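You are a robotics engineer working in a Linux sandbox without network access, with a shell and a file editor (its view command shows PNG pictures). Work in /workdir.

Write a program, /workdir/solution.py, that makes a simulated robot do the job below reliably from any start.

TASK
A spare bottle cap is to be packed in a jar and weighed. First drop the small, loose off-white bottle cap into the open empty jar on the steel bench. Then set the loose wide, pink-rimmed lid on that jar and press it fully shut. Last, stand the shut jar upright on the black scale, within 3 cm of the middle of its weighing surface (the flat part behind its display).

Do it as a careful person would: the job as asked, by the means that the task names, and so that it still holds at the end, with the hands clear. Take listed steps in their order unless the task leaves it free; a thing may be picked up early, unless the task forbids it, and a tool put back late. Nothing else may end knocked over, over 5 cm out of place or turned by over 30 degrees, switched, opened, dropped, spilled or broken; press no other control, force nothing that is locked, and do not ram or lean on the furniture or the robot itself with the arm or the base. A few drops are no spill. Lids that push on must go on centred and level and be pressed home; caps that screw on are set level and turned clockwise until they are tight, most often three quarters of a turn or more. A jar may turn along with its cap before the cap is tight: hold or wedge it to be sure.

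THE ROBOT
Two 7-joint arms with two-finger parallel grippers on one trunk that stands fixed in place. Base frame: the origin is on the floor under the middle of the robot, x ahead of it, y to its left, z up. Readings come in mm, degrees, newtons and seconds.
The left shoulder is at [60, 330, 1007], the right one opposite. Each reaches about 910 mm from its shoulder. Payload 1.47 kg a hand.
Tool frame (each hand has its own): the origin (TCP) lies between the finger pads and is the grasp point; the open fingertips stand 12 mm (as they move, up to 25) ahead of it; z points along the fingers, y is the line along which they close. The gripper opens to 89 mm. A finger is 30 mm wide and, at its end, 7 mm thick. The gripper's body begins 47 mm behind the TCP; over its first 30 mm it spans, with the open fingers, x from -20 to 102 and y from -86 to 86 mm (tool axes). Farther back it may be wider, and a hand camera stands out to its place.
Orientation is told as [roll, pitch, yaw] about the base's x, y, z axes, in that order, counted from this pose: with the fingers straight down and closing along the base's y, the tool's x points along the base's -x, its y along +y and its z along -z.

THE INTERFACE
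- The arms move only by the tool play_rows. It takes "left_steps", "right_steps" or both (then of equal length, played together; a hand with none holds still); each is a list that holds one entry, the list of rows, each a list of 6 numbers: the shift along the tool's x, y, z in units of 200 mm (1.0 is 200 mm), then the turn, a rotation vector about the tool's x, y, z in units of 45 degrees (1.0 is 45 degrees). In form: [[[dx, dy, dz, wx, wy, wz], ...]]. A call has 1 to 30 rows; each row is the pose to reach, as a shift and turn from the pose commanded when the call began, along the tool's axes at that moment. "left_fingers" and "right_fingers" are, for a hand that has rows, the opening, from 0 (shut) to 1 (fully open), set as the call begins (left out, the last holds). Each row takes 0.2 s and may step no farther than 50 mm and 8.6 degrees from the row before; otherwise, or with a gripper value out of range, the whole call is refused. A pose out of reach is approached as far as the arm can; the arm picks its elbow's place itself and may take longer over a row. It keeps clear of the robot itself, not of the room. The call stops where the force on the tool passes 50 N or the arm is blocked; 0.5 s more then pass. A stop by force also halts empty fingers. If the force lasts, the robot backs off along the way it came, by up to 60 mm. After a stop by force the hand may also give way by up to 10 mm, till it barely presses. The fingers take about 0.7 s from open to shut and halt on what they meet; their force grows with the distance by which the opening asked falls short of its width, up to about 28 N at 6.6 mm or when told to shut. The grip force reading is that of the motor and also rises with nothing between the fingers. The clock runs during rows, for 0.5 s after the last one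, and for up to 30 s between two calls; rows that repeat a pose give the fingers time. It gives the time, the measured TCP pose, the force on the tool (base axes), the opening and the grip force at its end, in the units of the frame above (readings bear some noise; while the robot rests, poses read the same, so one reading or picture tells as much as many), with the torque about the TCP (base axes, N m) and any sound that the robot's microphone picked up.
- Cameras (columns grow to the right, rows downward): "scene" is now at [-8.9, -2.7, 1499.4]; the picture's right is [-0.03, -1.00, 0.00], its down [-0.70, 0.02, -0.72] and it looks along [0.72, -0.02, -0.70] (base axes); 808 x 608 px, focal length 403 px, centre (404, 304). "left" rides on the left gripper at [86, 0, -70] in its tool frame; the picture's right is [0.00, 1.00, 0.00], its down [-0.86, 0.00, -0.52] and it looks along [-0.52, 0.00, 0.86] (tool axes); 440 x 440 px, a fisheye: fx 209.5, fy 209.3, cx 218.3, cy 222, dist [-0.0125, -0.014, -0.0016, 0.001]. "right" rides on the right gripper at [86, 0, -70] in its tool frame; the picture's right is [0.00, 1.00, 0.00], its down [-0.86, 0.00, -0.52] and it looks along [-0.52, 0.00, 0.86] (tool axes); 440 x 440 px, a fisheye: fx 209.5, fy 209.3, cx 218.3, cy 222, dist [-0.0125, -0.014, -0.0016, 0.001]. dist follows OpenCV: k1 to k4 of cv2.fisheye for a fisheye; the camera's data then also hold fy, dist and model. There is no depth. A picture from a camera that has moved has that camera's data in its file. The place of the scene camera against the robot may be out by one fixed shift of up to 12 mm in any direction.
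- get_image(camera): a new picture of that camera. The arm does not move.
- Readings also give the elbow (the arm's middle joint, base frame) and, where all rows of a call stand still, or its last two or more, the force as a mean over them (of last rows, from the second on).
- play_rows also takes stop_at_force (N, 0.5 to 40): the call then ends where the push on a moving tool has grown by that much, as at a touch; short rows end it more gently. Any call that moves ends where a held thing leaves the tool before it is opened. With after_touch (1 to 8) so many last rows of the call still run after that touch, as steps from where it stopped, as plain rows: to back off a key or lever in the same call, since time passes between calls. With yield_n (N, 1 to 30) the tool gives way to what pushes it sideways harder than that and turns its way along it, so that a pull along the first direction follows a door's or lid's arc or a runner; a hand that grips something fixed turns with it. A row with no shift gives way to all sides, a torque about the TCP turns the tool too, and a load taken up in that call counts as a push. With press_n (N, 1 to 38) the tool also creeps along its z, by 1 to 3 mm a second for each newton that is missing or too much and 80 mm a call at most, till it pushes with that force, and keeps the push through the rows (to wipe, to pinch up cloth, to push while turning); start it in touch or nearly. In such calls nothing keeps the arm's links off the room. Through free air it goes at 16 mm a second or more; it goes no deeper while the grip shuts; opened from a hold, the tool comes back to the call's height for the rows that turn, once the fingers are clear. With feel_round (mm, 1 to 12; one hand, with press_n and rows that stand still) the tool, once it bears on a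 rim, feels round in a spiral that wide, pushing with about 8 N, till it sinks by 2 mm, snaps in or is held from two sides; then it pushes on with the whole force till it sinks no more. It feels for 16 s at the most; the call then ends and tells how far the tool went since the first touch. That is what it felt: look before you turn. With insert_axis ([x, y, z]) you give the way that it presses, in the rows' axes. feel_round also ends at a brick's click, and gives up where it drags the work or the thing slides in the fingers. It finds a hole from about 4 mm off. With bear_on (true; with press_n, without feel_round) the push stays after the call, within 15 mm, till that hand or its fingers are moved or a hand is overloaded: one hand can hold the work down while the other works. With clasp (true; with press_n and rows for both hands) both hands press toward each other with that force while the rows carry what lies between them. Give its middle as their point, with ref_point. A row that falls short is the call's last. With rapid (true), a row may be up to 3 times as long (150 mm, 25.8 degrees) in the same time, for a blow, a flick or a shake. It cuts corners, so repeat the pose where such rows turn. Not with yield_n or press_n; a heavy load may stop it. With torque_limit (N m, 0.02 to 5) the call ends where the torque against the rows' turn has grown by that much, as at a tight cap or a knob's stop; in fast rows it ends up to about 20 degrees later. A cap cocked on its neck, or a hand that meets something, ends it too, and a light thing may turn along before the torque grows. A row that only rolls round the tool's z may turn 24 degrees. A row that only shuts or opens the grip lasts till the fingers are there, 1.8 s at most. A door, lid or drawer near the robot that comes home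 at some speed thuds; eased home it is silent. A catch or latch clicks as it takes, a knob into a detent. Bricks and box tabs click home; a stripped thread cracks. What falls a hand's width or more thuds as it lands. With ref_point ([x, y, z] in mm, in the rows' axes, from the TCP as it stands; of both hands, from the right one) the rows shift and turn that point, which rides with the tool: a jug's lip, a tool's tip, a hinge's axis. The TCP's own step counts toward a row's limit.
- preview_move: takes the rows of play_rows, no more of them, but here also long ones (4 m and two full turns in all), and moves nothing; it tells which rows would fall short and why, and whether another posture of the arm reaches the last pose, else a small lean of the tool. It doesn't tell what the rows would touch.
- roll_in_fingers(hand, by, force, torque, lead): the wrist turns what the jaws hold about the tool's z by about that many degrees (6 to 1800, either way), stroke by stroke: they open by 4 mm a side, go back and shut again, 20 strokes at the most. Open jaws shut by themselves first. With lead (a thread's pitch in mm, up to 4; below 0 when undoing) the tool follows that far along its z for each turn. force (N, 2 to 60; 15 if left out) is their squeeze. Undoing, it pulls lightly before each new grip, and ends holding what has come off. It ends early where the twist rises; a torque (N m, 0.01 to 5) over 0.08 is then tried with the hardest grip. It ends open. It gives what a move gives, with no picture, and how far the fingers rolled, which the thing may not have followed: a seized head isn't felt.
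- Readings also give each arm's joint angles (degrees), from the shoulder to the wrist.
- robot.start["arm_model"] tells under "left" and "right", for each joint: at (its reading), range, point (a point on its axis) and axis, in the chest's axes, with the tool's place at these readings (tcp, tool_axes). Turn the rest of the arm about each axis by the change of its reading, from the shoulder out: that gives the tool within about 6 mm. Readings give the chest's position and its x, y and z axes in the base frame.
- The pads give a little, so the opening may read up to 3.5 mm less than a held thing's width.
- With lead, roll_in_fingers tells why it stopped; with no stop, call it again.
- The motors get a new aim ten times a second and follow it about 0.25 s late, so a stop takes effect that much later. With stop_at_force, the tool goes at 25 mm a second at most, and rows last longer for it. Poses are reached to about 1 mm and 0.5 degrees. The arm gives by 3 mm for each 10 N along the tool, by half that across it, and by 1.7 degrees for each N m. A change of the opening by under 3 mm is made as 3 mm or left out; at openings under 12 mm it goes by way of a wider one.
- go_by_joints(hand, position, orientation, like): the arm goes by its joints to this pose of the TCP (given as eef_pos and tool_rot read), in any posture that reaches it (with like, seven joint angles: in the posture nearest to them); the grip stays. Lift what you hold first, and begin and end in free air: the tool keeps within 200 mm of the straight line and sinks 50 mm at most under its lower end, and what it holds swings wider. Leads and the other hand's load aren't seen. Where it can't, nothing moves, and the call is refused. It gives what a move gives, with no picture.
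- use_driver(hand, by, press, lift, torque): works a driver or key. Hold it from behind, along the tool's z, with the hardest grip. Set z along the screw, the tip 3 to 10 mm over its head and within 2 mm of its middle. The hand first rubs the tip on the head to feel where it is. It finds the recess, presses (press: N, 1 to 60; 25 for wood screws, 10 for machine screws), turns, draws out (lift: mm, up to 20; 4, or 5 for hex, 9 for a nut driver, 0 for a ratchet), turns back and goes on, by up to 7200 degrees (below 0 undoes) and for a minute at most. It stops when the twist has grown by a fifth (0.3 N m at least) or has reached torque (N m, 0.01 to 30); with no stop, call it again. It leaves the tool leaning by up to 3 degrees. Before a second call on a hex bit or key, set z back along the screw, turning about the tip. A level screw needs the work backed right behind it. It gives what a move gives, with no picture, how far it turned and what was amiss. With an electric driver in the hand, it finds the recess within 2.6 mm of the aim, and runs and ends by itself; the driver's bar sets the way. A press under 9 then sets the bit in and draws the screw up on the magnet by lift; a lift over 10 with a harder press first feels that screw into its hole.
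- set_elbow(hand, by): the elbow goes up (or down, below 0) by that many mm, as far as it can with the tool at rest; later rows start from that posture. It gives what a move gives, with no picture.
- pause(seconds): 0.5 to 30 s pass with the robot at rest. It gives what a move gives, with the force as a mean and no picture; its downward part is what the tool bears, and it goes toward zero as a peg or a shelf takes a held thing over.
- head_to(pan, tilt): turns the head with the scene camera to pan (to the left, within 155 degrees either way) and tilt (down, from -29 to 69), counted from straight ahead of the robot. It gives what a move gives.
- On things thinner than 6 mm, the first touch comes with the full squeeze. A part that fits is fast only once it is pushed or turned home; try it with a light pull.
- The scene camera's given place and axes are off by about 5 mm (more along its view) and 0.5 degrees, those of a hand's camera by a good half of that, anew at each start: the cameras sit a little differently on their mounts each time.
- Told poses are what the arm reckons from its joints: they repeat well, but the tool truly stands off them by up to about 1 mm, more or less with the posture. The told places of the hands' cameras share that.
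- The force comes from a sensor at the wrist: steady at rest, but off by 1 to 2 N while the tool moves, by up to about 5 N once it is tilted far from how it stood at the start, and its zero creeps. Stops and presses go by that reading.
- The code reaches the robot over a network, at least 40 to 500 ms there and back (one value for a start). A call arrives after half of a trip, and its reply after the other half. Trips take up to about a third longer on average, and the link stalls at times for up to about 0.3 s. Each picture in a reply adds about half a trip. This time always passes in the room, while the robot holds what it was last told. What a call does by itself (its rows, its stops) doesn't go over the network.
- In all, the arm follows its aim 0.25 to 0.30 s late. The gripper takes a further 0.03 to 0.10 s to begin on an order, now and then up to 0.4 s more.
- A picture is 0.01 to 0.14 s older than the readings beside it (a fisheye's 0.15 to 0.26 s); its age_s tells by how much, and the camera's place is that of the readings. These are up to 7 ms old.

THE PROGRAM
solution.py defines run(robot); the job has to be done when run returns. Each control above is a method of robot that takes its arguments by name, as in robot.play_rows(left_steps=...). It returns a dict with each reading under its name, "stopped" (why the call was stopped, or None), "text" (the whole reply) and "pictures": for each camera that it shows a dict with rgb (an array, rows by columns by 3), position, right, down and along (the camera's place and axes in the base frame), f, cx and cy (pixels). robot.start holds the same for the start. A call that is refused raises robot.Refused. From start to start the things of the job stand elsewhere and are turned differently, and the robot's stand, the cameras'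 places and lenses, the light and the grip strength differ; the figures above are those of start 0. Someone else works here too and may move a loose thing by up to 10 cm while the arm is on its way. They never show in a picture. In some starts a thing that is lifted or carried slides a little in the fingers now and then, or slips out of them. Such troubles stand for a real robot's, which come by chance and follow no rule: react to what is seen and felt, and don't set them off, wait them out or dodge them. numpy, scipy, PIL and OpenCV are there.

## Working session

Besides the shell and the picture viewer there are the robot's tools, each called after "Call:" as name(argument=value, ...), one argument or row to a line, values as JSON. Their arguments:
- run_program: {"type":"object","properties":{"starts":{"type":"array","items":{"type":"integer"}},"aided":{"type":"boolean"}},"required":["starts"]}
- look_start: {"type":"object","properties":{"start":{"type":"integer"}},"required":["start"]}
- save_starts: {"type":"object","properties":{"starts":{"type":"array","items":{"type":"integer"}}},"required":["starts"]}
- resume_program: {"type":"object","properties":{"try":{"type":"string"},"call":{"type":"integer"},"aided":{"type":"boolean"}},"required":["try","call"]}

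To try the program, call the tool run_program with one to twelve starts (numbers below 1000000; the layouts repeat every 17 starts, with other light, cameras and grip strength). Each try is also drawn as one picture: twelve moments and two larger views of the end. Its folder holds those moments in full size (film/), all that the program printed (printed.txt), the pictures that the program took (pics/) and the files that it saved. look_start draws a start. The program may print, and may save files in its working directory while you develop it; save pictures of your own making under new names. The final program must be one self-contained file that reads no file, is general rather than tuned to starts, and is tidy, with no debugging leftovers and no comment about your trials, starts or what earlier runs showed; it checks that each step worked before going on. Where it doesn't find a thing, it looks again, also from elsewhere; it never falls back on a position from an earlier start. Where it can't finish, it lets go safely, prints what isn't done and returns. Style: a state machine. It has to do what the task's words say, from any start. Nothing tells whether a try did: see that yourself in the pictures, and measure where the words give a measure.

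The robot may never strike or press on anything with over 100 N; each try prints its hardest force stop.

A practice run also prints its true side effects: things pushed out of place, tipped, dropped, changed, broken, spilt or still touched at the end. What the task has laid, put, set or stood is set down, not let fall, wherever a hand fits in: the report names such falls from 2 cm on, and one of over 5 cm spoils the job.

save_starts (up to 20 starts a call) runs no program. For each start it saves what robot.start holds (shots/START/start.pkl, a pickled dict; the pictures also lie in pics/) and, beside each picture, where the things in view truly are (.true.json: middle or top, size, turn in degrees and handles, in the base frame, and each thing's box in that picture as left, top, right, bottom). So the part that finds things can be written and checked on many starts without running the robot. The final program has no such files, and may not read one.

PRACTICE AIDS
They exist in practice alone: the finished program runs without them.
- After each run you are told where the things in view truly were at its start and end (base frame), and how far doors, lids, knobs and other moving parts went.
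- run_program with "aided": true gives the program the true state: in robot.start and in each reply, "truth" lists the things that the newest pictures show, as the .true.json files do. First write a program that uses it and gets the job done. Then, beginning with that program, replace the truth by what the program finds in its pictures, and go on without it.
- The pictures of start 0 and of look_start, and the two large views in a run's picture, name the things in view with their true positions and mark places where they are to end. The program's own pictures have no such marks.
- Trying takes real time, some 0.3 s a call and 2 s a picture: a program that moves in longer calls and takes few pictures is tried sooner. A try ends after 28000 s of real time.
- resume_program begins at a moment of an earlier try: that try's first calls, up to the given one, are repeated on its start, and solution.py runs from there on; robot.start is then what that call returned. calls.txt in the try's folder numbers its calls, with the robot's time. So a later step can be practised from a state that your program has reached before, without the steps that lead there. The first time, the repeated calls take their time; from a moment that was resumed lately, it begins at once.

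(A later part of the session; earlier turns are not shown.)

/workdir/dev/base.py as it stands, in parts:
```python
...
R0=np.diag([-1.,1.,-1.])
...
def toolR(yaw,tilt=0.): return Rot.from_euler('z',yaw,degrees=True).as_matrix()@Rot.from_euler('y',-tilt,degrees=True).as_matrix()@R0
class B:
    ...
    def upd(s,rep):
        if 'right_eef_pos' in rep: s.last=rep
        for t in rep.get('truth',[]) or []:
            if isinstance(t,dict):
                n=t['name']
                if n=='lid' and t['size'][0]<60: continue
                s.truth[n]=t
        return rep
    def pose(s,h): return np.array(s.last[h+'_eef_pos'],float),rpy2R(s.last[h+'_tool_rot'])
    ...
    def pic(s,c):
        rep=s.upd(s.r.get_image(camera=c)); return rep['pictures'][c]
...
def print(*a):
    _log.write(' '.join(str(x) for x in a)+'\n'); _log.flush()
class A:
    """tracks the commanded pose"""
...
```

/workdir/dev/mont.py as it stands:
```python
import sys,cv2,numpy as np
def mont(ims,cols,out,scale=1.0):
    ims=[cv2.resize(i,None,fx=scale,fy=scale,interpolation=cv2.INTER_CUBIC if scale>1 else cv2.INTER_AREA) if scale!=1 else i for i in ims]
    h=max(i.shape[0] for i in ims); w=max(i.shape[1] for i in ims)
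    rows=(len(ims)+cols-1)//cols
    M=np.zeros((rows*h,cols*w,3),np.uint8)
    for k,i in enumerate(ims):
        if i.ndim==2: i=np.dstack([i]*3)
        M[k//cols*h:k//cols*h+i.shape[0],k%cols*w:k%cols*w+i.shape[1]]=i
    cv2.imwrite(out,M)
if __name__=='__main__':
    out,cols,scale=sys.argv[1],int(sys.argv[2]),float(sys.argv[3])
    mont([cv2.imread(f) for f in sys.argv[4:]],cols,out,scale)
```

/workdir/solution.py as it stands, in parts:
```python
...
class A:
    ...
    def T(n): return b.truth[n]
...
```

```bash
cd /workdir; for d in $(ls -d runs/* | tail -2); do echo == $d; tail -n +4 $d/log.txt | cut -c1-260 ; done
```

```text
== runs/007_start1
     [('lid', [580.0, -160.0, 944.0], 1), ('used', [585.0, -23.0, 905.0], 0)]
(2.0, 0) [  2.6   0.  949.6]
17.400000000000002 [587.8, -22.3, 945.0] [0.2, -0.5, -0.4] [-0.2, 0.2, 7.3] None None
['the right tool went since the first touch: [-0.2, 0.7, -2.4]']
     [('lid', [587.0, -23.0, 929.0], 0), ('used', [587.0, -23.0, 904.0], 0)]
     [('lid', [587.0, -22.0, 942.0], 1), ('used', [586.0, -23.0, 905.0], 0)]
(0, -2.5) [ -0.2  -3.1 949.7]
17.200000000000003 [587.6, -28.3, 949.7] [0.5, -0.9, 2.0] [1.8, 0.8, 7.0] None None
['the right tool went since the first touch: [1.2, -2.8, -0.3]']
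     [('lid', [587.0, -28.0, 934.0], 0), ('used', [589.0, -24.0, 904.0], 0)]
     [('lid', [587.0, -29.0, 943.0], 1), ('used', [587.0, -25.0, 905.0], 0)]
(-2, 2) [ -1.9   2.  949.8]
17.200000000000003 [585.2, -21.5, 948.6] [-0.5, -0.6, 1.5] [-0.6, -2.4, 8.6] None None
['the right tool went since the first touch: [-0.6, 1.1, -0.6]']
     [('lid', [585.0, -22.0, 933.0], 2), ('used', [589.0, -26.0, 904.0], 0)]
[584.2, -20.9, 949.3] [0.9, -0.2, 3.0]
right grip 1 got [583.0, -20.6, 946.8] F [-0.1, 0.0, 0.0] gap 88.8 gf 0.1 stop None clk 84.5
     [('lid', [583.0, -21.0, 932.0], 10), ('used', [589.0, -25.0, 905.0], 0)]
right grip 0 got [589.6, -24.9, 980.1] F [-0.1, -0.1, -0.1] gap 0.0 gf 22.0 stop None clk 91.5
[589.3 -24.5 962.7]
14 [590.6, -24.3, 961.8] [0.1, -0.9, 2.0] [-2.2, -1.1, 14.2] [-0.02, 0.02, 0.01] None
18 [591.7, -24.1, 961.5] [0.5, -1.3, 2.1] [-1.7, -0.7, 18.5] [-0.03, -0.09, 0.01] None
21 [592.4, -23.8, 961.5] [0.6, -1.5, 2.1] [-1.7, -0.8, 20.7] [-0.02, -0.13, 0.01] None
24 [593.0, -23.6, 961.3] [0.7, -1.7, 2.1] [-1.4, -0.7, 22.8] [0.01, -0.15, 0.01] None
27 [593.4, -23.2, 961.1] [0.8, -2.0, 2.0] [-1.5, -1.2, 26.4] [-0.04, -0.17, 0.01] None
30 [594.1, -22.7, 961.0] [0.9, -2.2, 2.0] [-2.4, -1.6, 29.7] [-0.04, -0.2, 0.01] None
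33 [594.6, -22.4, 960.8] [1.0, -2.5, 2.1] [-1.6, -1.0, 32.8] [-0.05, -0.26, 0.03] None
36 [595.3, -22.4, 960.6] [1.2, -2.7, 2.1] [-1.7, -0.5, 35.1] [-0.02, -0.29, 0.01] None
38 [596.2, -22.2, 960.5] [1.2, -3.0, 2.0] [-1.3, -0.9, 37.4] [-0.04, -0.34, 0.01] None
     [('lid', [591.0, -18.0, 931.0], 6), ('used', [595.0, -22.0, 904.0], 0)]
[596.3, -22.3, 960.7] [1.0, 0.1, 32.2]
[595.7, -22.3, 961.0] [2.0, 0.2, 26.3]
[594.8, -22.4, 961.2] [3.5, 1.5, 20.2]
[593.2, -23.0, 961.7] [4.3, 1.7, 15.6]
[592.4, -23.7, 962.1] [2.6, 1.3, 10.6]
[590.5, -24.8, 962.3] [1.5, 0.6, 5.2]
[588.7 -24.9 962.8]
     [('lid', [582.0, -21.0, 933.0], 1), ('used', [587.0, -26.0, 905.0], 0)]
== runs/007_start2
     [('lid', [580.0, -189.0, 944.0], 0), ('used', [618.0, -31.0, 905.0], 0)]
(2.0, 0) [  1.6   1.2 949. ]
17.299999999999997 [620.7, -30.1, 946.8] [-0.4, -0.2, 0.5] [-0.1, 0.7, 7.4] None None
['the right tool went since the first touch: [0.8, 0.2, -1.5]']
     [('lid', [621.0, -30.0, 932.0], 5), ('used', [619.0, -31.0, 904.0], 0)]
     [('lid', [621.0, -30.0, 943.0], 6), ('used', [619.0, -32.0, 905.0], 0)]
(0, -2.5) [  0.4  -2.3 952.1]
17.6 [619.1, -32.5, 949.0] [-0.2, 0.1, -0.2] [-1.3, -2.0, 8.0] None None
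['the right tool went since the first touch: [-0.9, 1.2, -0.5]']
     [('lid', [619.0, -33.0, 934.0], 1), ('used', [618.0, -23.0, 905.0], 1)]
     [('lid', [618.0, -34.0, 943.0], 1), ('used', [619.0, -23.0, 905.0], 0)]
(-2, 2) [ -2.4   1.3 949.2]
17.200000000000003 [616.0, -21.1, 947.1] [-0.9, 0.0, -0.8] [-1.9, -2.1, 7.9] None None
['the right tool went since the first touch: [-0.8, 0.6, -1.1]']
     [('lid', [616.0, -22.0, 932.0], 5), ('used', [618.0, -23.0, 905.0], 1)]
[615.2, -20.4, 947.8] [0.2, -0.9, 3.3]
right grip 1 got [615.3, -19.5, 945.8] F [0.2, -0.1, -0.1] gap 88.7 gf 0.0 stop None clk 84.9
     [('lid', [616.0, -21.0, 932.0], 6), ('used', [618.0, -22.0, 905.0], 0)]
right grip 0 got [617.9, -22.7, 980.0] F [-0.2, -0.1, -0.1] gap 0.0 gf 23.1 stop None clk 91.9
[618.4 -22.6 962.5]
14 [619.2, -23.1, 957.0] [-0.3, -0.2, 0.2] [-2.0, -1.3, 12.9] [-0.05, 0.08, 0.01] snap
     [('lid', [618.0, -21.0, 928.0], 0), ('used', [618.0, -21.0, 904.0], 0)]
[619.3, -23.0, 957.2] [-0.6, -0.7, 8.4]
[618.2, -23.0, 957.5] [1.1, 0.1, 2.5]
[617.7, -23.0, 961.8] [0.0, -0.3, -0.1]
[617.6, -23.0, 966.0] [0.3, 0.0, -0.2]
[617.8, -22.8, 971.6] [0.0, 0.0, -0.1]
[617.8, -22.9, 976.1] [0.3, -0.1, -0.2]
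[617.9 -22.5 957.6]
     [('lid', [617.0, -22.0, 928.0], 0), ('used', [617.0, -22.0, 905.0], 0)]
```

```bash
cd /workdir; python3 -c "
import pickle,json
for s in range(17):
    d=pickle.load(open(f'shots/{s}/start.pkl','rb'))
    print(s,[round(x) for x in d['left_joint angles']],[round(x) for x in d['right_joint angles']])
"; ls runs/006_start1/pics | grep png | tr '\n' ' '; python3 - <<'EOF'
import cv2,sys,glob
sys.path.insert(0,'/workdir/dev')
from mont import mont
fs=sorted(glob.glob('/workdir/runs/006_start1/pics/*_right.png'))
gs=sorted(glob.glob('/workdir/runs/004_start0/pics/*_right.png'))
ims=[cv2.imread(f)[120:360,100:340] for f in [fs[2],fs[3],fs[6],fs[7],gs[2],gs[6]]]
mont(ims,3,'/workdir/pics/a.png',2.0)
EOF
```

```text
0 [53, -23, -16, 108, -6, 94, -142] [96, -38, -52, 100, -30, 104, -137]
1 [42, -13, -4, 102, -1, 91, -142] [76, -30, -30, 95, -16, 111, -136]
2 [55, -17, -17, 104, -5, 93, -141] [66, -26, -25, 100, -11, 104, -139]
3 [74, -28, -29, 98, -14, 107, -136] [52, -13, -14, 88, -3, 105, -143]
4 [40, -9, -2, 88, 0, 101, -142] [70, -29, -26, 94, -13, 112, -139]
5 [34, -8, 4, 90, 1, 98, -142] [68, -38, -25, 104, -16, 110, -137]
6 [36, -10, 1, 94, 0, 96, -143] [69, -35, -26, 108, -15, 104, -136]
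7 [56, -17, -18, 90, -5, 106, -143] [52, -16, -14, 102, -4, 94, -142]
8 [46, -12, -9, 89, -2, 102, -143] [71, -26, -27, 92, -12, 110, -139]
9 [39, -8, -2, 87, 0, 101, -142] [71, -24, -28, 93, -11, 108, -139]
10 [46, -12, -9, 91, -2, 101, -143] [70, -31, -26, 98, -14, 110, -138]
11 [34, -4, 6, 79, 0, 104, -141] [69, -37, -25, 106, -16, 107, -137]
12 [68, -22, -26, 96, -10, 104, -139] [66, -25, -25, 102, -11, 101, -139]
13 [72, -28, -29, 102, -13, 102, -136] [57, -16, -18, 98, -5, 98, -141]
14 [35, -8, 0, 79, 0, 109, -145] [66, -28, -25, 98, -12, 107, -140]
15 [67, -20, -26, 96, -9, 102, -139] [65, -20, -25, 94, -8, 104, -140]
16 [44, -13, -6, 101, -1, 92, -142] [94, -44, -47, 96, -34, 114, -139]
000_left.png 000_right.png 000_scene.png 002_scene.png 004_right.png 010_right.png 013_right.png 035_right.png 094_right.png 098_right.png 100_right.png 103_right.png 106_right.png 123_right.png 128_right.png 
```

View /workdir/pics/a.png

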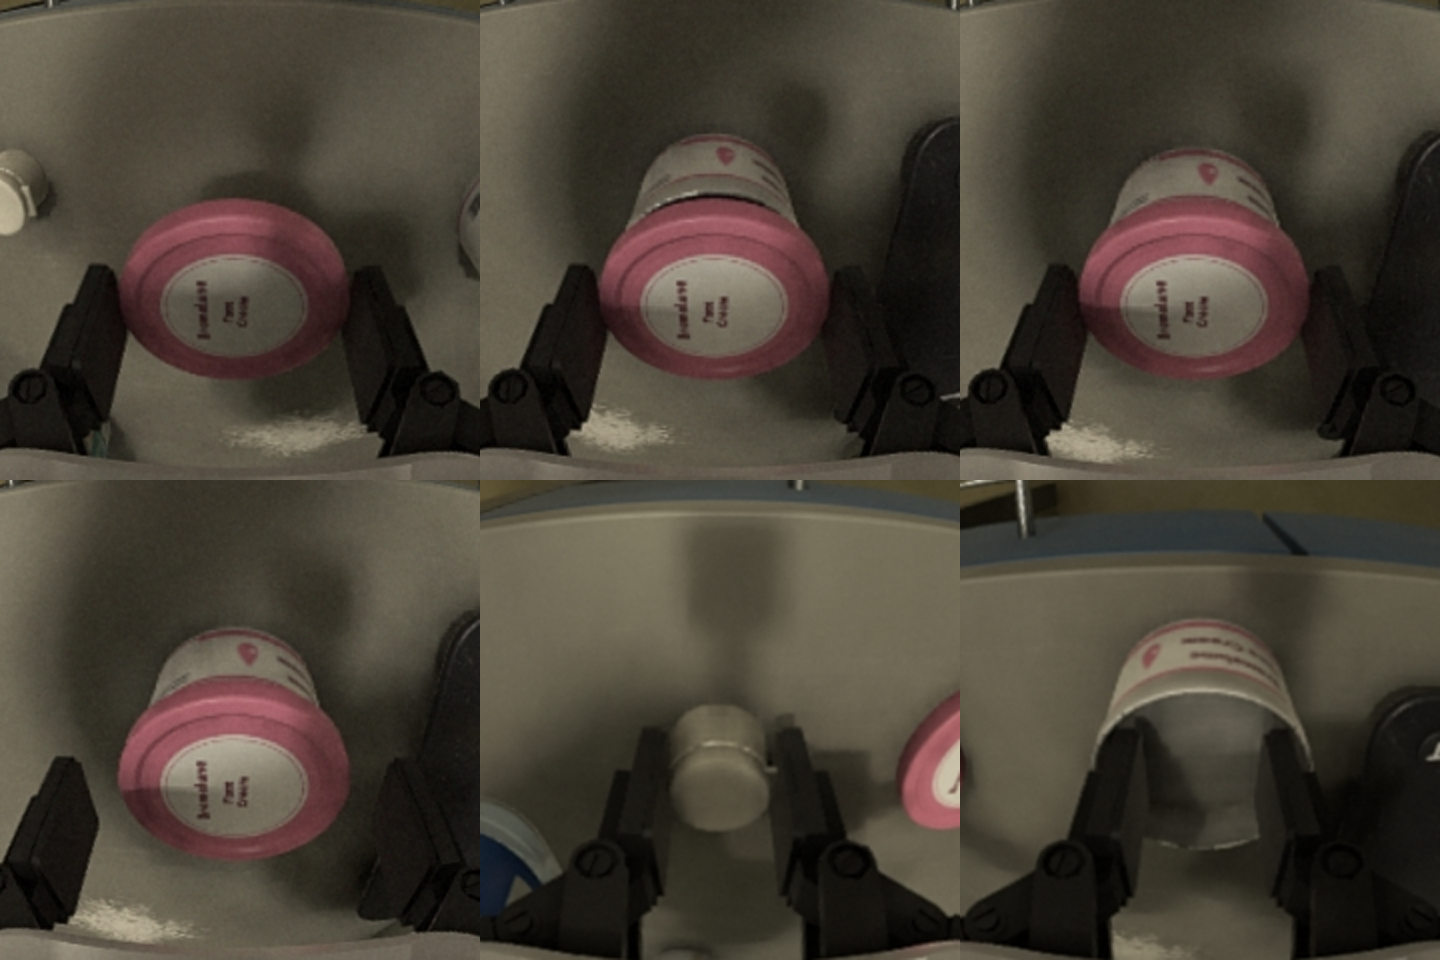

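```bash
cd /workdir; cat dev/base.py > solution.py; cat >> solution.py <<'EOF'
def rpy(R): return [float(x) for x in Rot.from_matrix(R@R0).as_euler('xyz',degrees=True)]
def run(robot):
    b=B(robot)
    for h,sg in (('right',-1),('left',1)):
        try:
            c=b.last['clock']
            b.upd(robot.go_by_joints(hand=h,position=[330,sg*400,1200],orientation=rpy(toolR(sg*40)),like=[-14,-30,0,100,0,110,-150]))
            print(h,b.last['clock']-c,b.last[h+'_eef_pos'],b.last[h+'_tool_rot'],b.last[h+'_joint angles'],b.last[h+'_elbow'])
        except robot.Refused as e: print('refused',e)
    b.pic('scene')
    for h,sg in (('right',-1),('left',1)):
        a=A(b,h); S=np.array([60,sg*330,1007.])
        def go(d,az,z,dy,tilt):
            p=np.r_[S[:2]+d*np.array([np.cos(np.radians(az)),-sg*np.sin(np.radians(az))]),z]
            R=toolR(-sg*(az-dy),tilt)
            m=a.go(p,R,hold=1)
            zt=R[:,2]; v=p-247*zt-S; u=v-zt*(v@zt); u/=np.linalg.norm(u)
            print(h,(d,az,z,dy,tilt),'W %.0f'%np.linalg.norm(v-76*u),np.round(m-p,1),'%.1f'%Rot.from_matrix(b.pose(h)[1].T@R).magnitude().__mul__(57.3),[round(x) for x in b.last[h+'_joint angles']],[round(x) for x in b.last[h+'_elbow']],b.last['stopped'],b.last['clock'])
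            if np.linalg.norm(m-p)>4: a.p,a.R=b.pose(h)
        go(450,25,1100,30,0); go(540,20,1000,30,0); go(600,30,985,30,0); go(660,33,985,30,0); go(680,33,985,30,0); go(690,33,985,30,0); go(700,33,985,15,10); go(730,33,985,15,12); go(760,33,985,15,18); go(760,33,985,8,18); go(540,20,1000,30,0); go(540,20,1000,0,0)
        rep=robot.preview_move(**{h+'_steps':[[[-1.5,0,0,0,0,0]]]}); print({k:v for k,v in rep.items() if k!='truth'})
        go(450,25,1100,30,0); a.go([330,sg*400,1200],toolR(sg*40))
EOF
```

```text
(no output)
```

Call:
run_program(
  starts=[0],
)

```text
start 0: the program ran to its end; ended at 54 s after 33 calls; force stops 0; side effects: none; picture: runs/008_start0/film.png
truly, at the start (base frame, mm): aloe gel cap middle [570.0, -252.0, 889.0], turned 180.0 degrees; used cream jar middle [547.0, -4.0, 905.0], turned -95.0 degrees; kitchen scale pan top [666.0, 148.0, 898.0], turned -90.0 degrees; lid middle [638.0, -362.0, 1081.0], turned -85.0 degrees; aloe gel flip lid middle [570.0, -252.0, 902.0], turned to -0.0 degrees (shut 0.0, open 150.0); mouthwash bottle middle [638.0, -362.0, 986.0], turned -85.0 degrees; lid middle [580.0, -152.0, 885.0], turned 180.0 degrees; kitchen scale tare button middle [562.0, 93.0, 899.0], slid to -0.0 (shut 0.0, open 2.0); shampoo bottle flip lid middle [770.0, -272.0, 1080.0], turned to -0.0 degrees (shut 0.0, open 150.0); kitchen scale middle [648.0, 148.0, 889.0], turned -90.0 degrees; shampoo bottle middle [770.0, -272.0, 977.0], turned 180.0 degrees
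truly, at the end (base frame, mm): aloe gel cap middle [570.0, -252.0, 889.0], turned 180.0 degrees; used cream jar middle [547.0, -4.0, 905.0], turned -95.0 degrees; kitchen scale pan top [666.0, 148.0, 898.0], turned -90.0 degrees; lid middle [638.0, -362.0, 1081.0], turned -85.0 degrees; mouthwash bottle middle [638.0, -362.0, 986.0], turned -85.0 degrees; aloe gel flip lid middle [570.0, -252.0, 902.0], turned to -0.0 degrees (shut 0.0, open 150.0); stacking box middle [678.0, 518.0, 970.0], turned -90.0 degrees
truly, parts that move: aloe gel flip lid turns from 0 (shut) to 150 (open) degrees: -0 at the start, -0 to -0 on the way, -0 at the end; kitchen scale tare button slides from 0 (shut) to 2 (open) mm: -0 at the start, -0 to -0 on the way, -0 at the end; shampoo bottle flip lid turns from 0 (shut) to 150 (open) degrees: -0 at the start, -0 to -0 on the way, -0 at the end; right bench drawer slides from 0 (shut) to 360 (open) mm: 0 at the start, 0 to 0 on the way, 0 at the end; middle bench drawer slides from 0 (shut) to 360 (open) mm: 0 at the start, 0 to 0 on the way, 0 at the end
```

```bash
cd /workdir; for d in $(ls -d runs/* | tail -1); do echo == $d; cat $d/log.txt | cut -c1-500 ; done
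```

```text
== runs/008_start0
right 2.9 [329.7, -399.9, 1199.3] [-0.2, 0.0, -40.1] [-10.1, -31.6, -2.5, 106.8, -1.5, 104.8, -152.5] [-48.0, -313.0, 1284.1]
left 2.1999999999999997 [329.9, 399.9, 1200.4] [-0.3, 0.0, 39.8] [-10.0, -31.6, -2.8, 106.7, -1.2, 104.8, -152.9] [-47.9, 314.1, 1284.1]
right (450, 25, 1100, 30, 0) W 505 [0.3 0.9 1.3] 0.2 [7, -6, 17, 101, 2, 84, -151] [80, -312, 1303] None 8.0
right (540, 20, 1000, 30, 0) W 522 [-0.   1.5  1.9] 0.2 [7, 13, 15, 96, -4, 72, -147] [172, -303, 1282] None 9.9
right (600, 30, 985, 30, 0) W 570 [-0.1  1.3  2.4] 0.1 [16, 27, 19, 80, -9, 75, -145] [224, -266, 1247] None 11.8
right (660, 33, 985, 30, 0) W 626 [-0.4  1.   1.9] 0.1 [23, 44, 19, 53, -13, 86, -144] [271, -220, 1185] None 13.1
right (680, 33, 985, 30, 0) W 645 [-0.4  1.4  2.8] 0.0 [27, 54, 18, 34, -14, 94, -146] [289, -193, 1138] None 14.3
right (690, 33, 985, 30, 0) W 654 [-4.6 -2.5  3.4] 0.4 [30, 61, 17, 21, -15, 99, -147] [295, -178, 1107] None 15.3
right (700, 33, 985, 15, 10) W 620 [-1.4  0.4 -1.1] 0.4 [26, 42, 14, 57, -13, 72, -160] [265, -214, 1190] None 16.8
right (730, 33, 985, 15, 12) W 640 [-0.9  0.5 -1.3] 0.3 [29, 51, 13, 43, -14, 76, -160] [282, -195, 1152] None 18.1
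right (760, 33, 985, 15, 18) W 643 [-0.8  1.1 -1.5] 0.6 [30, 56, 12, 36, -16, 72, -160] [288, -184, 1130] None 19.2
right (760, 33, 985, 8, 18) W 641 [-0.9  0.7 -1. ] 0.4 [28, 53, 14, 41, -15, 69, -167] [288, -193, 1142] None 20.3
right (540, 20, 1000, 30, 0) W 522 [-0.2  0.1 -1.1] 0.4 [10, 13, 11, 96, -2, 72, -149] [172, -300, 1281] None 22.8
right (540, 20, 1000, 0, 0) W 522 [ 0.2 -0.4 -1.6] 0.4 [-6, 14, 29, 96, -7, 72, -175] [179, -316, 1280] None 24.5
{'stopped': None, 'text': 'right hand would fall short: row 1 (row 1: joint 7 at its end (1 is at the shoulder); short by 162.0 mm and 0.0 degrees; no clear posture reaches the last pose from here)', 'right hand would fall short': 'row 1 (row 1: joint 7 at its end (1 is at the shoulder); short by 162.0 mm and 0.0 degrees; no clear posture reaches the last pose from here)', 'pictures': {}}
right (450, 25, 1100, 30, 0) W 505 [ 0.3 -0.2 -0.5] 0.2 [-6, -6, 28, 101, 3, 84, -153] [78, -307, 1303] None 26.6
left (450, 25, 1100, 30, 0) W 505 [ 0.6  0.9 -1.7] 0.2 [7, -5, 16, 101, 2, 84, -151] [81, 312, 1303] None 32.8
left (540, 20, 1000, 30, 0) W 522 [ 0.5  1.9 -1.6] 0.2 [6, 13, 15, 96, -4, 72, -148] [173, 303, 1281] None 34.7
left (600, 30, 985, 30, 0) W 570 [ 0.6  1.4 -2.3] 0.3 [16, 27, 19, 80, -9, 75, -145] [225, 266, 1247] None 36.5
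left (660, 33, 985, 30, 0) W 626 [ 1.3  1.7 -2.7] 0.4 [23, 44, 19, 53, -13, 85, -144] [272, 221, 1185] None 37.8
left (680, 33, 985, 30, 0) W 645 [ 1.   1.9 -2.6] 0.4 [27, 53, 18, 36, -14, 92, -146] [289, 197, 1143] None 38.9
left (690, 33, 985, 30, 0) W 654 [-2.9  5.  -2.1] 0.4 [30, 61, 16, 21, -14, 99, -147] [297, 178, 1105] None 39.8
left (700, 33, 985, 15, 10) W 620 [-1.1 -0.4 -0.5] 0.1 [23, 43, 20, 57, -18, 73, -157] [270, 222, 1188] None 41.4
left (730, 33, 985, 15, 12) W 640 [-1.1 -0.7 -0.4] 0.3 [27, 52, 19, 41, -19, 77, -158] [286, 197, 1147] None 42.5
left (760, 33, 985, 15, 18) W 643 [-1.  -0.2 -0.1] 0.3 [28, 55, 18, 38, -21, 72, -158] [289, 188, 1133] None 43.6
left (760, 33, 985, 8, 18) W 641 [-0.7 -0.4 -0.1] 0.4 [27, 54, 20, 40, -21, 70, -165] [291, 195, 1137] None 44.7
left (540, 20, 1000, 30, 0) W 522 [0.4 0.1 1.7] 0.6 [4, 13, 18, 96, -5, 72, -147] [173, 306, 1281] None 47.2
left (540, 20, 1000, 0, 0) W 522 [ 0.2 -0.2  0.7] 0.6 [-4, 14, 27, 96, -7, 72, -175] [178, 314, 1280] None 48.9
{'stopped': None, 'text': 'left hand would fall short: row 1 (row 1: joint 7 at its end (1 is at the shoulder); short by 162.0 mm and 0.0 degrees; no clear posture reaches the last pose from here)', 'left hand would fall short': 'row 1 (row 1: joint 7 at its end (1 is at the shoulder); short by 162.0 mm and 0.0 degrees; no clear posture reaches the last pose from here)', 'pictures': {}}
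left (450, 25, 1100, 30, 0) W 505 [-0.3 -0.5  0.2] 0.5 [-4, -6, 27, 101, 2, 84, -152] [77, 307, 1303] None 51.0
```

```bash
cd /workdir; cat > dev/p1_head.py <<'EOF'
"""Pack a bottle cap into a jar, press the lid on and stand the jar on the scale.

Lengths are in mm, angles in degrees, forces in N; places are in the base frame.
"""
from collections import Counter
from dataclasses import dataclass
from enum import Enum, auto

import cv2
import numpy as np
from scipy import ndimage, optimize
from scipy.spatial.transform import Rotation

# Sizes of the workplace and of the things on it.
BENCH_HEIGHT = 880.0            # nominal; the fingers feel the true height
BENCH_AREA = ((430.0, 900.0), (-520.0, 420.0))
CAP_RADIUS, CAP_HEIGHT = 15.5, 25.0
JAR_RADIUS, JAR_HEIGHT, SHUT_HEIGHT = 32.0, 49.0, 53.5
LID_RADIUS, LID_HEIGHT = 36.0, 9.5
LABEL_RADIUS, LABEL_HEIGHT = 22.3, 7.8      # the white disc on the lid
LID_SINK = 4.2                  # a centred lid slides this far over the rim
SCALE_HALF, SCALE_HEIGHT = (110.0, 85.0), 18.0
PAN_OFFSET = 18.0               # from the scale's middle, away from its display
BOTTLE_RADIUS, BOTTLE_HEIGHT = 40.0, 218.0
MOVED_BY = 135.0                # how far from its last place a thing is sought

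# The robot.
OPEN_GAP = 88.8
SHOULDERS = {"left": np.array([60.0, 330.0, 1007.0]),
             "right": np.array([60.0, -330.0, 1007.0])}
ARM_SPAN = 632.0                # shoulder to wrist, with the elbow still bent
FINGERS_DOWN = np.diag([-1.0, 1.0, -1.0])
UP = np.array([0.0, 0.0, 1.0])


class Trouble(Exception):
    """A step did not work as planned."""


def at(xy, z):
    return np.array([xy[0], xy[1], z], float)


def distance(a, b):
    """Distance of two places, seen from above."""
    return float(np.hypot(a[0] - b[0], a[1] - b[1]))


def heading(angle):
    angle = np.radians(angle)
    return np.stack([np.cos(angle), np.sin(angle)], -1)


def around(count):
    """Evenly spread directions in the plane."""
    return heading(np.arange(count) * 360.0 / count)


def turn(vector):
    return Rotation.from_rotvec(vector, degrees=True).as_matrix()


def turn_between(a, b):
    """The rotation vector, in the axes a, that takes them to the axes b."""
    return Rotation.from_matrix(a.T @ b).as_rotvec(degrees=True)


def tool_axes(yaw, lean=0.0):
    """The hand turned by yaw, its fingers leaning away from its camera."""
    return turn([0, 0, yaw]) @ turn([0, -lean, 0]) @ FINGERS_DOWN


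def tip_length(gap):
    """How far the fingertips stand ahead of the TCP; they swing on links."""
    return np.sqrt(55.0 ** 2 - (35.5 - (OPEN_GAP - gap) / 2) ** 2) - 29.0


def tip_depth(axes, gap):
    """How far the lowest corner of the fingertips lies under the TCP."""
    return -axes[2, 2] * tip_length(gap) + 15.0 * abs(axes[2, 0])


def grip_place(xy, tips, axes, gap, pinch=3.0):
    """The TCP with the tips at height `tips` and the pads, `pinch` up, over xy."""
    pads = axes[:2, 2] * (tip_length(gap) - pinch)
    return at(np.asarray(xy)[:2] - pads, tips + tip_depth(axes, gap))


def hand_boxes(gap):
    """The hand as boxes (x, y and z ranges) in the tool's frame."""
    tip, inner = tip_length(gap), gap / 2
    boxes = [((-38, 38), (-55, 55), (-150, -47)), ((60, 102), (-22, 22), (-130, -47)),
             ((-70, -38), (-22, 22), (-150, -95)), ((-55, 55), (-55, 55), (-260, -150))]
    for side in (-1, 1):
        for width, z in ((7, (tip - 10, tip)), (15, (tip - 55, tip - 10)), (42, (-90, -42))):
            boxes.append(((-15, 15), (side * inner, side * (inner + width)), z))
    return boxes


def box_points(box, spacing):
    ticks = [np.linspace(a, b, int(abs(b - a) // spacing) + 2) for a, b in box]
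    return np.stack(np.meshgrid(*ticks), -1).reshape(-1, 3)


EOF
cat > dev/p3_motion.py <<'EOF'
# ---------------------------------------------------------------- moving

@dataclass
class Load:
    """A round thing in the fingers; `foot` is its underside's middle in the tool's frame."""
    name: str
    radius: float
    foot: np.ndarray


@dataclass
class Obstacle:
    """An upright prism: a rectangle, or a point, widened by `radius`."""
    xy: np.ndarray
    radius: float
    top: float
    half: tuple = (0.0, 0.0)
    yaw: float = 0.0

    def gap_to(self, points):
        local = (points[..., :2] - self.xy) @ heading([self.yaw, self.yaw + 90]).T
        return np.linalg.norm(np.maximum(np.abs(local) - self.half, 0), axis=-1) - self.radius


class Arm:
    """One arm, moved in the base frame."""

    def __init__(self, robot, hand):
        self.robot, self.hand = robot, hand
        self.side = 1.0 if hand == "left" else -1.0
        self.load = None
        self.parked = False
        self.mount = np.zeros(6)    # the camera's shift and turn on its mount
        self.read(robot.start)
        self.aim, self.aim_axes = self.place, self.axes

    def read(self, reply):
        self.place = np.array(reply[self.hand + "_eef_pos"], float)
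        angles = reply[self.hand + "_tool_rot"]
        self.axes = Rotation.from_euler("xyz", angles, degrees=True).as_matrix() @ FINGERS_DOWN
        self.gap = float(reply[self.hand + "_finger_gap"])
        self.force = np.array(reply[self.hand + "_force"], float)
        self.stopped = reply.get("stopped")
        self.heard = str(reply.get("heard") or "")

    def bearing(self, xy):
        way = np.asarray(xy)[:2] - SHOULDERS[self.hand][:2]
        return np.degrees(np.arctan2(way[1], way[0]))

    def reaches(self, place, axes):
        flange = place - 247.0 * axes[:, 2] - SHOULDERS[self.hand]
        along = flange @ axes[:, 2]
        across = np.linalg.norm(flange - along * axes[:, 2])
        return np.hypot(along, across - 76.0) <= ARM_SPAN

    def outline(self, gap, load=None):
        """Points on the hand and on its load, in the tool's frame."""
        points = [box_points(box, 25.0) for box in hand_boxes(gap)]
        if load:
            ring = np.c_[around(16) * load.radius, np.zeros(16)]
            points.append(load.foot + ring @ self.axes)
        return np.vstack(points)

    def play(self, poses, gap=None, **options):
        """Send poses as rows. True if they were all played."""
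        for first in range(0, len(poses), 30):
            chunk = poses[first:first + 30]
            rows = [np.r_[self.aim_axes.T @ (place - self.aim) / 200.0,
                          turn_between(self.aim_axes, axes) / 45.0].tolist()
                    for place, axes in chunk]
            order = {self.hand + "_steps": [rows]}
            if gap is not None:
                order[self.hand + "_fingers"] = float(np.clip(gap / OPEN_GAP, 0, 1))
            self.read(self.robot.play_rows(**order, **options))
            self.parked = False
            # The commanded pose is not told: it lies between the last row and the reading.
            place, axes = chunk[-1]
            trust = 1.0 if self.stopped or np.linalg.norm(self.place - place) > 2.0 else 0.3
            self.aim = place + trust * (self.place - place)
            self.aim_axes = axes @ turn(trust * turn_between(axes, self.axes))
            if self.load and self.gap < 2 * self.load.radius - 9.0:
                name, self.load = self.load.name, None
                raise Trouble(f"the {name} slipped out of the fingers")
            if self.stopped:
                return False
        return True

    def rows_through(self, poses, step):
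        """Evenly spaced poses from the commanded one through the given ones."""
        poses = [(self.aim, self.aim_axes)] + list(poses)
        turns = [turn_between(a[1], b[1]) for a, b in zip(poses, poses[1:])]
        lengths = [max(np.linalg.norm(b[0] - a[0]) / step, np.linalg.norm(w) / 7.0, 1e-6)
                   for a, b, w in zip(poses, poses[1:], turns)]
        marks = np.r_[0, np.cumsum(lengths)]
        rows = []
        for mark in np.linspace(0, marks[-1], int(np.ceil(marks[-1])) + 1)[1:]:
            i = min(np.searchsorted(marks, mark), len(lengths)) - 1
            share = (mark - marks[i]) / lengths[i]
            rows.append((poses[i][0] + share * (poses[i + 1][0] - poses[i][0]),
                         poses[i][1] @ turn(share * turns[i])))
        return rows

    def follow(self, poses, step=30.0, gap=None):
        """Go through free air, and make sure that the hand arrived."""
        rows = self.rows_through(poses, step)
        played = self.play(rows + rows[-1:], gap)
        if not played or np.linalg.norm(self.place - poses[-1][0]) > 8.0:
            raise Trouble(f"the {self.hand} hand did not get where it was sent")

    def move(self, place, axes=None, step=20.0, gap=None):
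        self.follow([(place, self.aim_axes if axes is None else axes)], step, gap)

    def rise(self, by, step=15.0):
        self.move(self.aim + by * UP, step=step)

    def settle(self, place, axes, tolerance=0.4):
        """Move, then take out what the reading shows to be left over."""
        self.move(place, axes)
        for _ in range(2):
            if distance(self.place, place) <= tolerance:
                break
            self.aim, self.aim_axes = self.place, self.axes
            self.move(place, axes)

    def lower(self, z, force=3.0, step=2.0):
        """Go straight down to the height z. True if the hand met something first."""
        rows = self.rows_through([(at(self.aim, z), self.aim_axes)], step)
        return not self.play(rows, stop_at_force=force)

    def set_gap(self, gap):
        if gap > self.gap:
            self.load = None
        self.play([(self.aim, self.aim_axes)], gap)

    def grip(self, name, radius, foot, slack):
        """Shut the fingers on a thing and check its width."""
        self.set_gap(0.0)
        if abs(self.gap - 2 * radius) > slack:
            raise Trouble(f"the fingers did not close on the {name}")
        self.load = Load(name, radius, self.axes.T @ (foot - self.place))

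    def foot(self):
        return self.place + self.axes @ self.load.foot

    def gate(self, y):
        """A pose in front of the bench, above all that stands on it."""
        place = np.array([420.0, y, 1140.0])
        return place, tool_axes(self.bearing(place) + self.side * 30.0)

    def park(self):
        """Fold the arm beside the robot, out of the head camera's way."""
        if self.parked:
            return
        place, axes = np.array([330.0, self.side * 400.0, 1200.0]), tool_axes(self.side * 40.0)
        angles = Rotation.from_matrix(axes @ FINGERS_DOWN).as_euler("xyz", degrees=True)
        if self.place[2] < 1150.0 or self.place[0] > 400.0:
            self.move(place, axes, step=40.0)
        try:
            self.read(self.robot.go_by_joints(
                hand=self.hand, position=place.tolist(), orientation=angles.tolist(),
                like=[-14.0, -30.0, 0.0, 100.0, 0.0, 110.0, -150.0]))
            self.aim, self.aim_axes = self.place, self.axes
        except self.robot.Refused:
            self.move(place, axes, step=40.0)
        self.parked = True


def lowest_height(xy, axes, outline, obstacles, margin):
    """The lowest TCP height at xy that keeps the outline clear of the obstacles."""
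    points = outline @ axes.T + at(xy, 0.0)
    height = -np.inf
    for obstacle in obstacles:
        near = obstacle.gap_to(points) < margin
        if near.any():
            height = max(height, obstacle.top + min(margin, 8.0) - points[near, 2].min())
    return height


def room_at(place, axes, outline, obstacles):
    """Roughly how much room the outline has to its sides in this pose."""
    for margin in (35.0, 25.0, 17.0, 11.0, 6.0, 3.0):
        if lowest_height(place, axes, outline, obstacles, margin) <= place[2]:
            return margin
    return 0.0


def plan_route(arm, goal, goal_axes, cruise, outline, obstacles):
    """Poses to the goal that keep to the cruising height and climb only where they must."""
    start, start_axes = arm.aim, arm.aim_axes
    way = goal[:2] - start[:2]
    length = np.linalg.norm(way)
    whole_turn = turn_between(start_axes, goal_axes)
    shares = np.linspace(0, 1, int(max(length / 12.0, np.linalg.norm(whole_turn) / 10.0)) + 2)
    all_axes = [start_axes @ turn(share * whole_turn) for share in shares]
    behind = np.array([way[1], -way[0]]) / max(length, 1.0)
    behind *= 1.0 if behind[0] >= 0 else -1.0
    # A load is never taken round the front of things, where the bench ends.
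    bends = (0.0, 45.0, 80.0) if arm.load else (0.0, -60.0, -130.0)
    best = None
    for bend in bends if length > 40.0 else (0.0,):
        track = start[:2] + np.outer(shares, way) + np.outer(np.sin(np.pi * shares), bend * behind)
        needed = np.array([max(cruise, lowest_height(xy, axes, outline, obstacles, 12.0))
                           for xy, axes in zip(track, all_axes)])
        needed[0], needed[-1] = start[2], goal[2]
        # Beside a tall thing the way must not be asked to climb over it at its ends.
        run = np.r_[0, np.cumsum(np.linalg.norm(np.diff(track, axis=0), axis=1))]
        slope = 2.5 if arm.load else 0.7
        heights = (needed[None, :] - slope * np.abs(run[:, None] - run[None, :])).max(axis=1)
        poses = [(at(xy, z), axes) for xy, z, axes in zip(track, heights, all_axes)]
        if all(arm.reaches(*pose) for pose in poses[1:-1]):
            cost = run[-1] + 12.0 * np.mean(heights - cruise) + 2.0 * heights.max()
            if best is None or cost < best[0]:
                best = cost, poses
    if best is None:
        raise Trouble(f"the {arm.hand} hand has no free way")
    return best[1] + [(goal, goal_axes)]


EOF
cat > dev/wrap_aided.py <<'EOF'
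# ---- practice wrapper: truth instead of vision, records pictures
class View:
    def __init__(self, picture, bench, arm=None):
        self.truth=dict(TRUTH); self.bench=bench
    def find(self,name,near=None,within=None):
        n={'cap':'aloe gel cap','jar':'used cream jar','lid':'lid','shut jar':'used cream jar'}[name]
        t=self.truth.get(n); return None if t is None else np.array(t['centre'][:2])
    def find_scale(self,near=None):
        t=self.truth.get('kitchen scale'); return None if t is None else (np.array(t['centre'][:2]),t['yaw']+90)
    def find_bottles(self): return [np.array(self.truth[n]['centre'][:2]) for n in ('mouthwash bottle','shampoo bottle') if n in self.truth]
    def rim(self,xy): return self.find('jar')
    def cap_in_jar(self,xy): return distance(self.find('cap'),xy)<22
EOF
cat > dev/rec.py <<'EOF'
# ---- practice wrapper: logging
import pickle as _pk, sys as _sys, builtins as _bi
TRUTH={}; _REC=[]; _LOG=open('log.txt','w')
def print(*a):
    _LOG.write('## '+' '.join(str(x) for x in a)+'\n'); _LOG.flush()
class _Spy:
    def __init__(s,r): s._r=r; s.start=r.start; s.Refused=r.Refused; s.n=0; s.last=r.start; s._t(r.start)
    def _t(s,rep):
        for t in rep.get('truth') or []:
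            if t['name']=='lid' and t['size'][0]<60: continue
            TRUTH[t['name']]=t
    def __getattr__(s,name):
        f=getattr(s._r,name)
        def call(**kw):
            stack=[]; fr=_sys._getframe(1)
            while fr and fr.f_code.co_name!='run':
                stack.append(fr.f_code.co_name); fr=fr.f_back
            tag='/'.join(stack[::-1][-5:])
            rep=f(**kw); s.n+=1; s._t(rep)
            if name=='get_image':
                c=kw['camera']; tr={t['name'] if t['name']!='lid' or t['size'][0]>60 else 'mlid':t for t in rep.get('truth') or []}
                rd={k:v for k,v in s.last.items() if k.startswith(c+'_') or k=='clock'}
                _pk.dump(dict(n=s.n,tag=tag,cam=c,pic=rep['pictures'][c],truth=tr,alltruth=dict(TRUTH),read=rd),open('rec.pkl','ab'))
                _LOG.write(f"{s.n} {tag} PIC {c} "+' '.join(f"{k[-3:]}{tr[k]['centre']}t{tr[k].get('tilt')}" for k in ('aloe gel cap','lid','used cream jar','kitchen scale') if k in tr).replace('.0','')+'\n')
            else:
                s.last=rep
                h='left' if 'left_steps' in kw or kw.get('hand')=='left' else 'right'
                _LOG.write(f"{s.n} {tag} t{rep['clock']} {h[0]} {rep[h+'_eef_pos']} {rep[h+'_tool_rot']} F{rep[h+'_force']} g{rep[h+'_finger_gap']} {'STOP '+rep['stopped'][:90] if rep['stopped'] else ''} {rep.get('heard') or ''}\n")
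            _LOG.flush()
            return rep
        return call
_run=run
def run(robot): _run(_Spy(robot))
EOF
cat > dev/collect.py <<'EOF'
def run(robot):
    """data collection with truth"""
    R,L=Arm(robot,'right'),Arm(robot,'left'); B=880.
    def pic(a,tag=None):
        robot.get_image(camera=a.hand if a else 'scene'); return View(None,B)
    def named(tag,a):
        g={'pic':pic,'a':a}; exec(f"def {tag}(): return pic(a)",g); return g[tag]()
    R.park(); L.park(); robot.head_to(pan=-3,tilt=45)
    v=named('survey',None)
    def obst(v,skip=()):
        o=[Obstacle(b,40,B+218) for b in v.find_bottles()]
        sc=v.find_scale(); o.append(Obstacle(sc[0],0,B+21,SCALE_HALF,sc[1]))
        for n,r,h in (('cap',18,26),('lid',36,10),('jar',36,54)):
            if n not in skip: o.append(Obstacle(v.find(n),r,B+h))
        return o
    def lean_for(a,pts):
        for lean in (0,6,9,12,15,18,22):
            if all(a.reaches(at(p,z),ax(a,p,lean)) for p,z in pts): return lean
        return 22
    def ax(a,p,lean): return tool_axes(a.bearing(p)+a.side*(25 if lean==0 else 15),lean)
    def go(a,goal,axes,v,cruise,skip=(),gap=None):
        a.follow(plan_route(a,goal,axes,cruise,a.outline(a.gap,a.load),obst(v,skip)),step=20 if a.load else 30,gap=gap)
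    def over(a,name,lean,v,gap,tag):
        for k in range(3):
            p=v.find(name); A=ax(a,p,lean)
            go(a,at(p,B+25)-A[:,2]*0+[0,0,0]+np.r_[-20*heading(a.bearing(p)),90],A,v,B+105,gap=gap); v=named(tag,a)
            if distance(v.find(name),p)<8: break
        return v,v.find(name),A
    def guard(f):
        for k in range(3):
            try: return f()
            except Trouble as e:
                print('TROUBLE',e)
                for a in (R,L):
                    if not a.parked:
                        named('trouble',a); a.load=None; a.move(at(a.aim,max(a.aim[2],B+110)),gap=OPEN_GAP); named('trouble_up',a)
    def cap():
        v=View(None,B); j=v.find('jar'); lean=lean_for(R,[(j,B+112)])
        v,p,A=over(R,'cap',lean,v,60,'cap_high')
        g=grip_place(p,B+12,A,31); R.move(g+40*UP,A); v=named('cap_hover',R)
        if distance(v.find('cap'),p)>6: raise Trouble('moved')
        R.lower(g[2],step=4); named('cap_grip',R); R.grip('cap',15.5,at(p,B),7); R.rise(10)
        A=ax(R,j,lean); g=grip_place(j,B+51,A,31)
        go(R,g+20*UP-A[:,1]*75,A,v,g[2]-30,('cap',)); v=named('jar_side_cap',R); j=v.find('jar'); g=grip_place(j,B+51,A,31)
        R.move(g+20*UP); v=named('jar_over_cap',R)
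        if distance(v.find('jar'),j)>4: g=grip_place(v.find('jar'),B+51,A,31); R.move(g+20*UP)
        R.lower(g[2]); R.set_gap(42); R.rise(30); R.set_gap(OPEN_GAP); named('cap_in_low',R); R.rise(30); named('cap_in_high',R)
    def lid():
        v=View(None,B); j=v.find('jar'); lean=lean_for(R,[(j,B+95)])
        v,p,A=over(R,'lid',lean,v,OPEN_GAP,'lid_high')
        g=grip_place(p,B+1.5,A,72)
        R.move(g+62*UP+A[:,1]*70); named('lid_side',R); R.move(g+62*UP); R.move(g+22*UP); v=named('lid_hover',R)
        if distance(v.find('lid'),p)>4: raise Trouble('moved')
        R.lower(g[2]-12); zb=R.place[2]-tip_depth(A,R.gap); print('bench',zb)
        g=grip_place(p,zb+1.0,A,72); R.move(g); named('lid_grip',R); R.grip('lid',36,at(p,zb),3); named('lid_ref',R); R.rise(8)
        A=ax(R,j,lean); off=A@R.load.foot
        go(R,at(j,zb+59)-off-A[:,1]*88,A,v,zb+9-off[2],('lid','cap')); v=named('jar_side_lid',R); j=v.find('jar')
        R.move(at(j,zb+57)-off); v=named('jar_over_lid',R); j=v.find('jar')
        for k,d in enumerate([(0,0)]+list(around(6)*1.1)+list(around(10)*2.0)):
            R.settle(at(j+d,zb+52)-off,A); R.lower(zb+40-off[2],force=1.5,step=1); z=R.foot()[2]-zb
            print('tap',np.round(R.foot()-at(j,zb),2))
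            if k==0: named('lid_tap',R)
            if z<46.5: break
            R.rise(3)
        named('lid_seated',R); j=R.foot()[:2]; R.set_gap(OPEN_GAP); R.rise(32); named('lid_on',R); R.set_gap(0)
        g=grip_place(j,zb+60,A,0,0); g[:2]-=A[:2,0]*(14 if lean else 0); R.move(g); R.lower(g[2]-15,step=1); print('top',R.place[2]-tip_depth(A,0)-zb)
        for f in (12,18,24,30,36):
            R.lower(R.place[2]-40,force=f,step=1.5); h=R.heard; print('press',f,R.place[2]-tip_depth(A,0)-zb,R.force,h)
            R.move(g)
            if h: break
        R.lower(g[2]-15,step=1); print('top',R.place[2]-tip_depth(A,0)-zb); R.rise(40); R.set_gap(OPEN_GAP); named('lid_shut',R)
    def jar():
        v=View(None,B); s,yaw=v.find_scale(); pan=s+18*heading(yaw); j=v.find('jar'); lean=lean_for(L,[(j,B+115),(pan,B+100)])
        go(L,at(s-[110,20],B+160),ax(L,s,0),v,B+150); named('scale_high',L)
        v,p,A=over(L,'jar',lean,v,OPEN_GAP,'shut_high')
        g=grip_place(p,B+28,A,72,20); L.move(g+40*UP); v=named('shut_hover',L)
        if distance(v.find('jar'),p)>4: raise Trouble('moved')
        L.lower(g[2],step=4); named('shut_grip',L); L.grip('jar',36,at(p,B),4); named('shut_ref',L); L.rise(10); named('shut_lift',L)
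        A=ax(L,pan,lean); off=A@L.load.foot
        go(L,at(pan,B+28)-off,A,v,B+9-off[2],('lid','cap','jar')); named('over_scale',L)
        L.lower(B+8-off[2],force=2,step=1); print('set at',L.foot()[2]-B); L.set_gap(OPEN_GAP); L.rise(45); named('on_scale',L)
        go(L,at(s-[110,20],B+160),ax(L,s,0),v,B+150,('lid','cap','jar')); named('on_scale_high',L)
    R.move(*R.gate(v.find('cap')[1]+60),step=40); named('gate',R)
    guard(cap); guard(lid)
    R.move(*R.gate(R.place[1])); R.park(); named('survey_shut',None)
    L.move(*L.gate(100),step=40); named('gate_left',L)
    guard(jar)
    L.move(*L.gate(L.place[1])); L.park(); named('survey_end',None)
EOF
cat dev/p1_head.py dev/p3_motion.py dev/wrap_aided.py dev/collect.py dev/rec.py > solution.py; python3 -m py_compile solution.py
```

```text
(no output)
```

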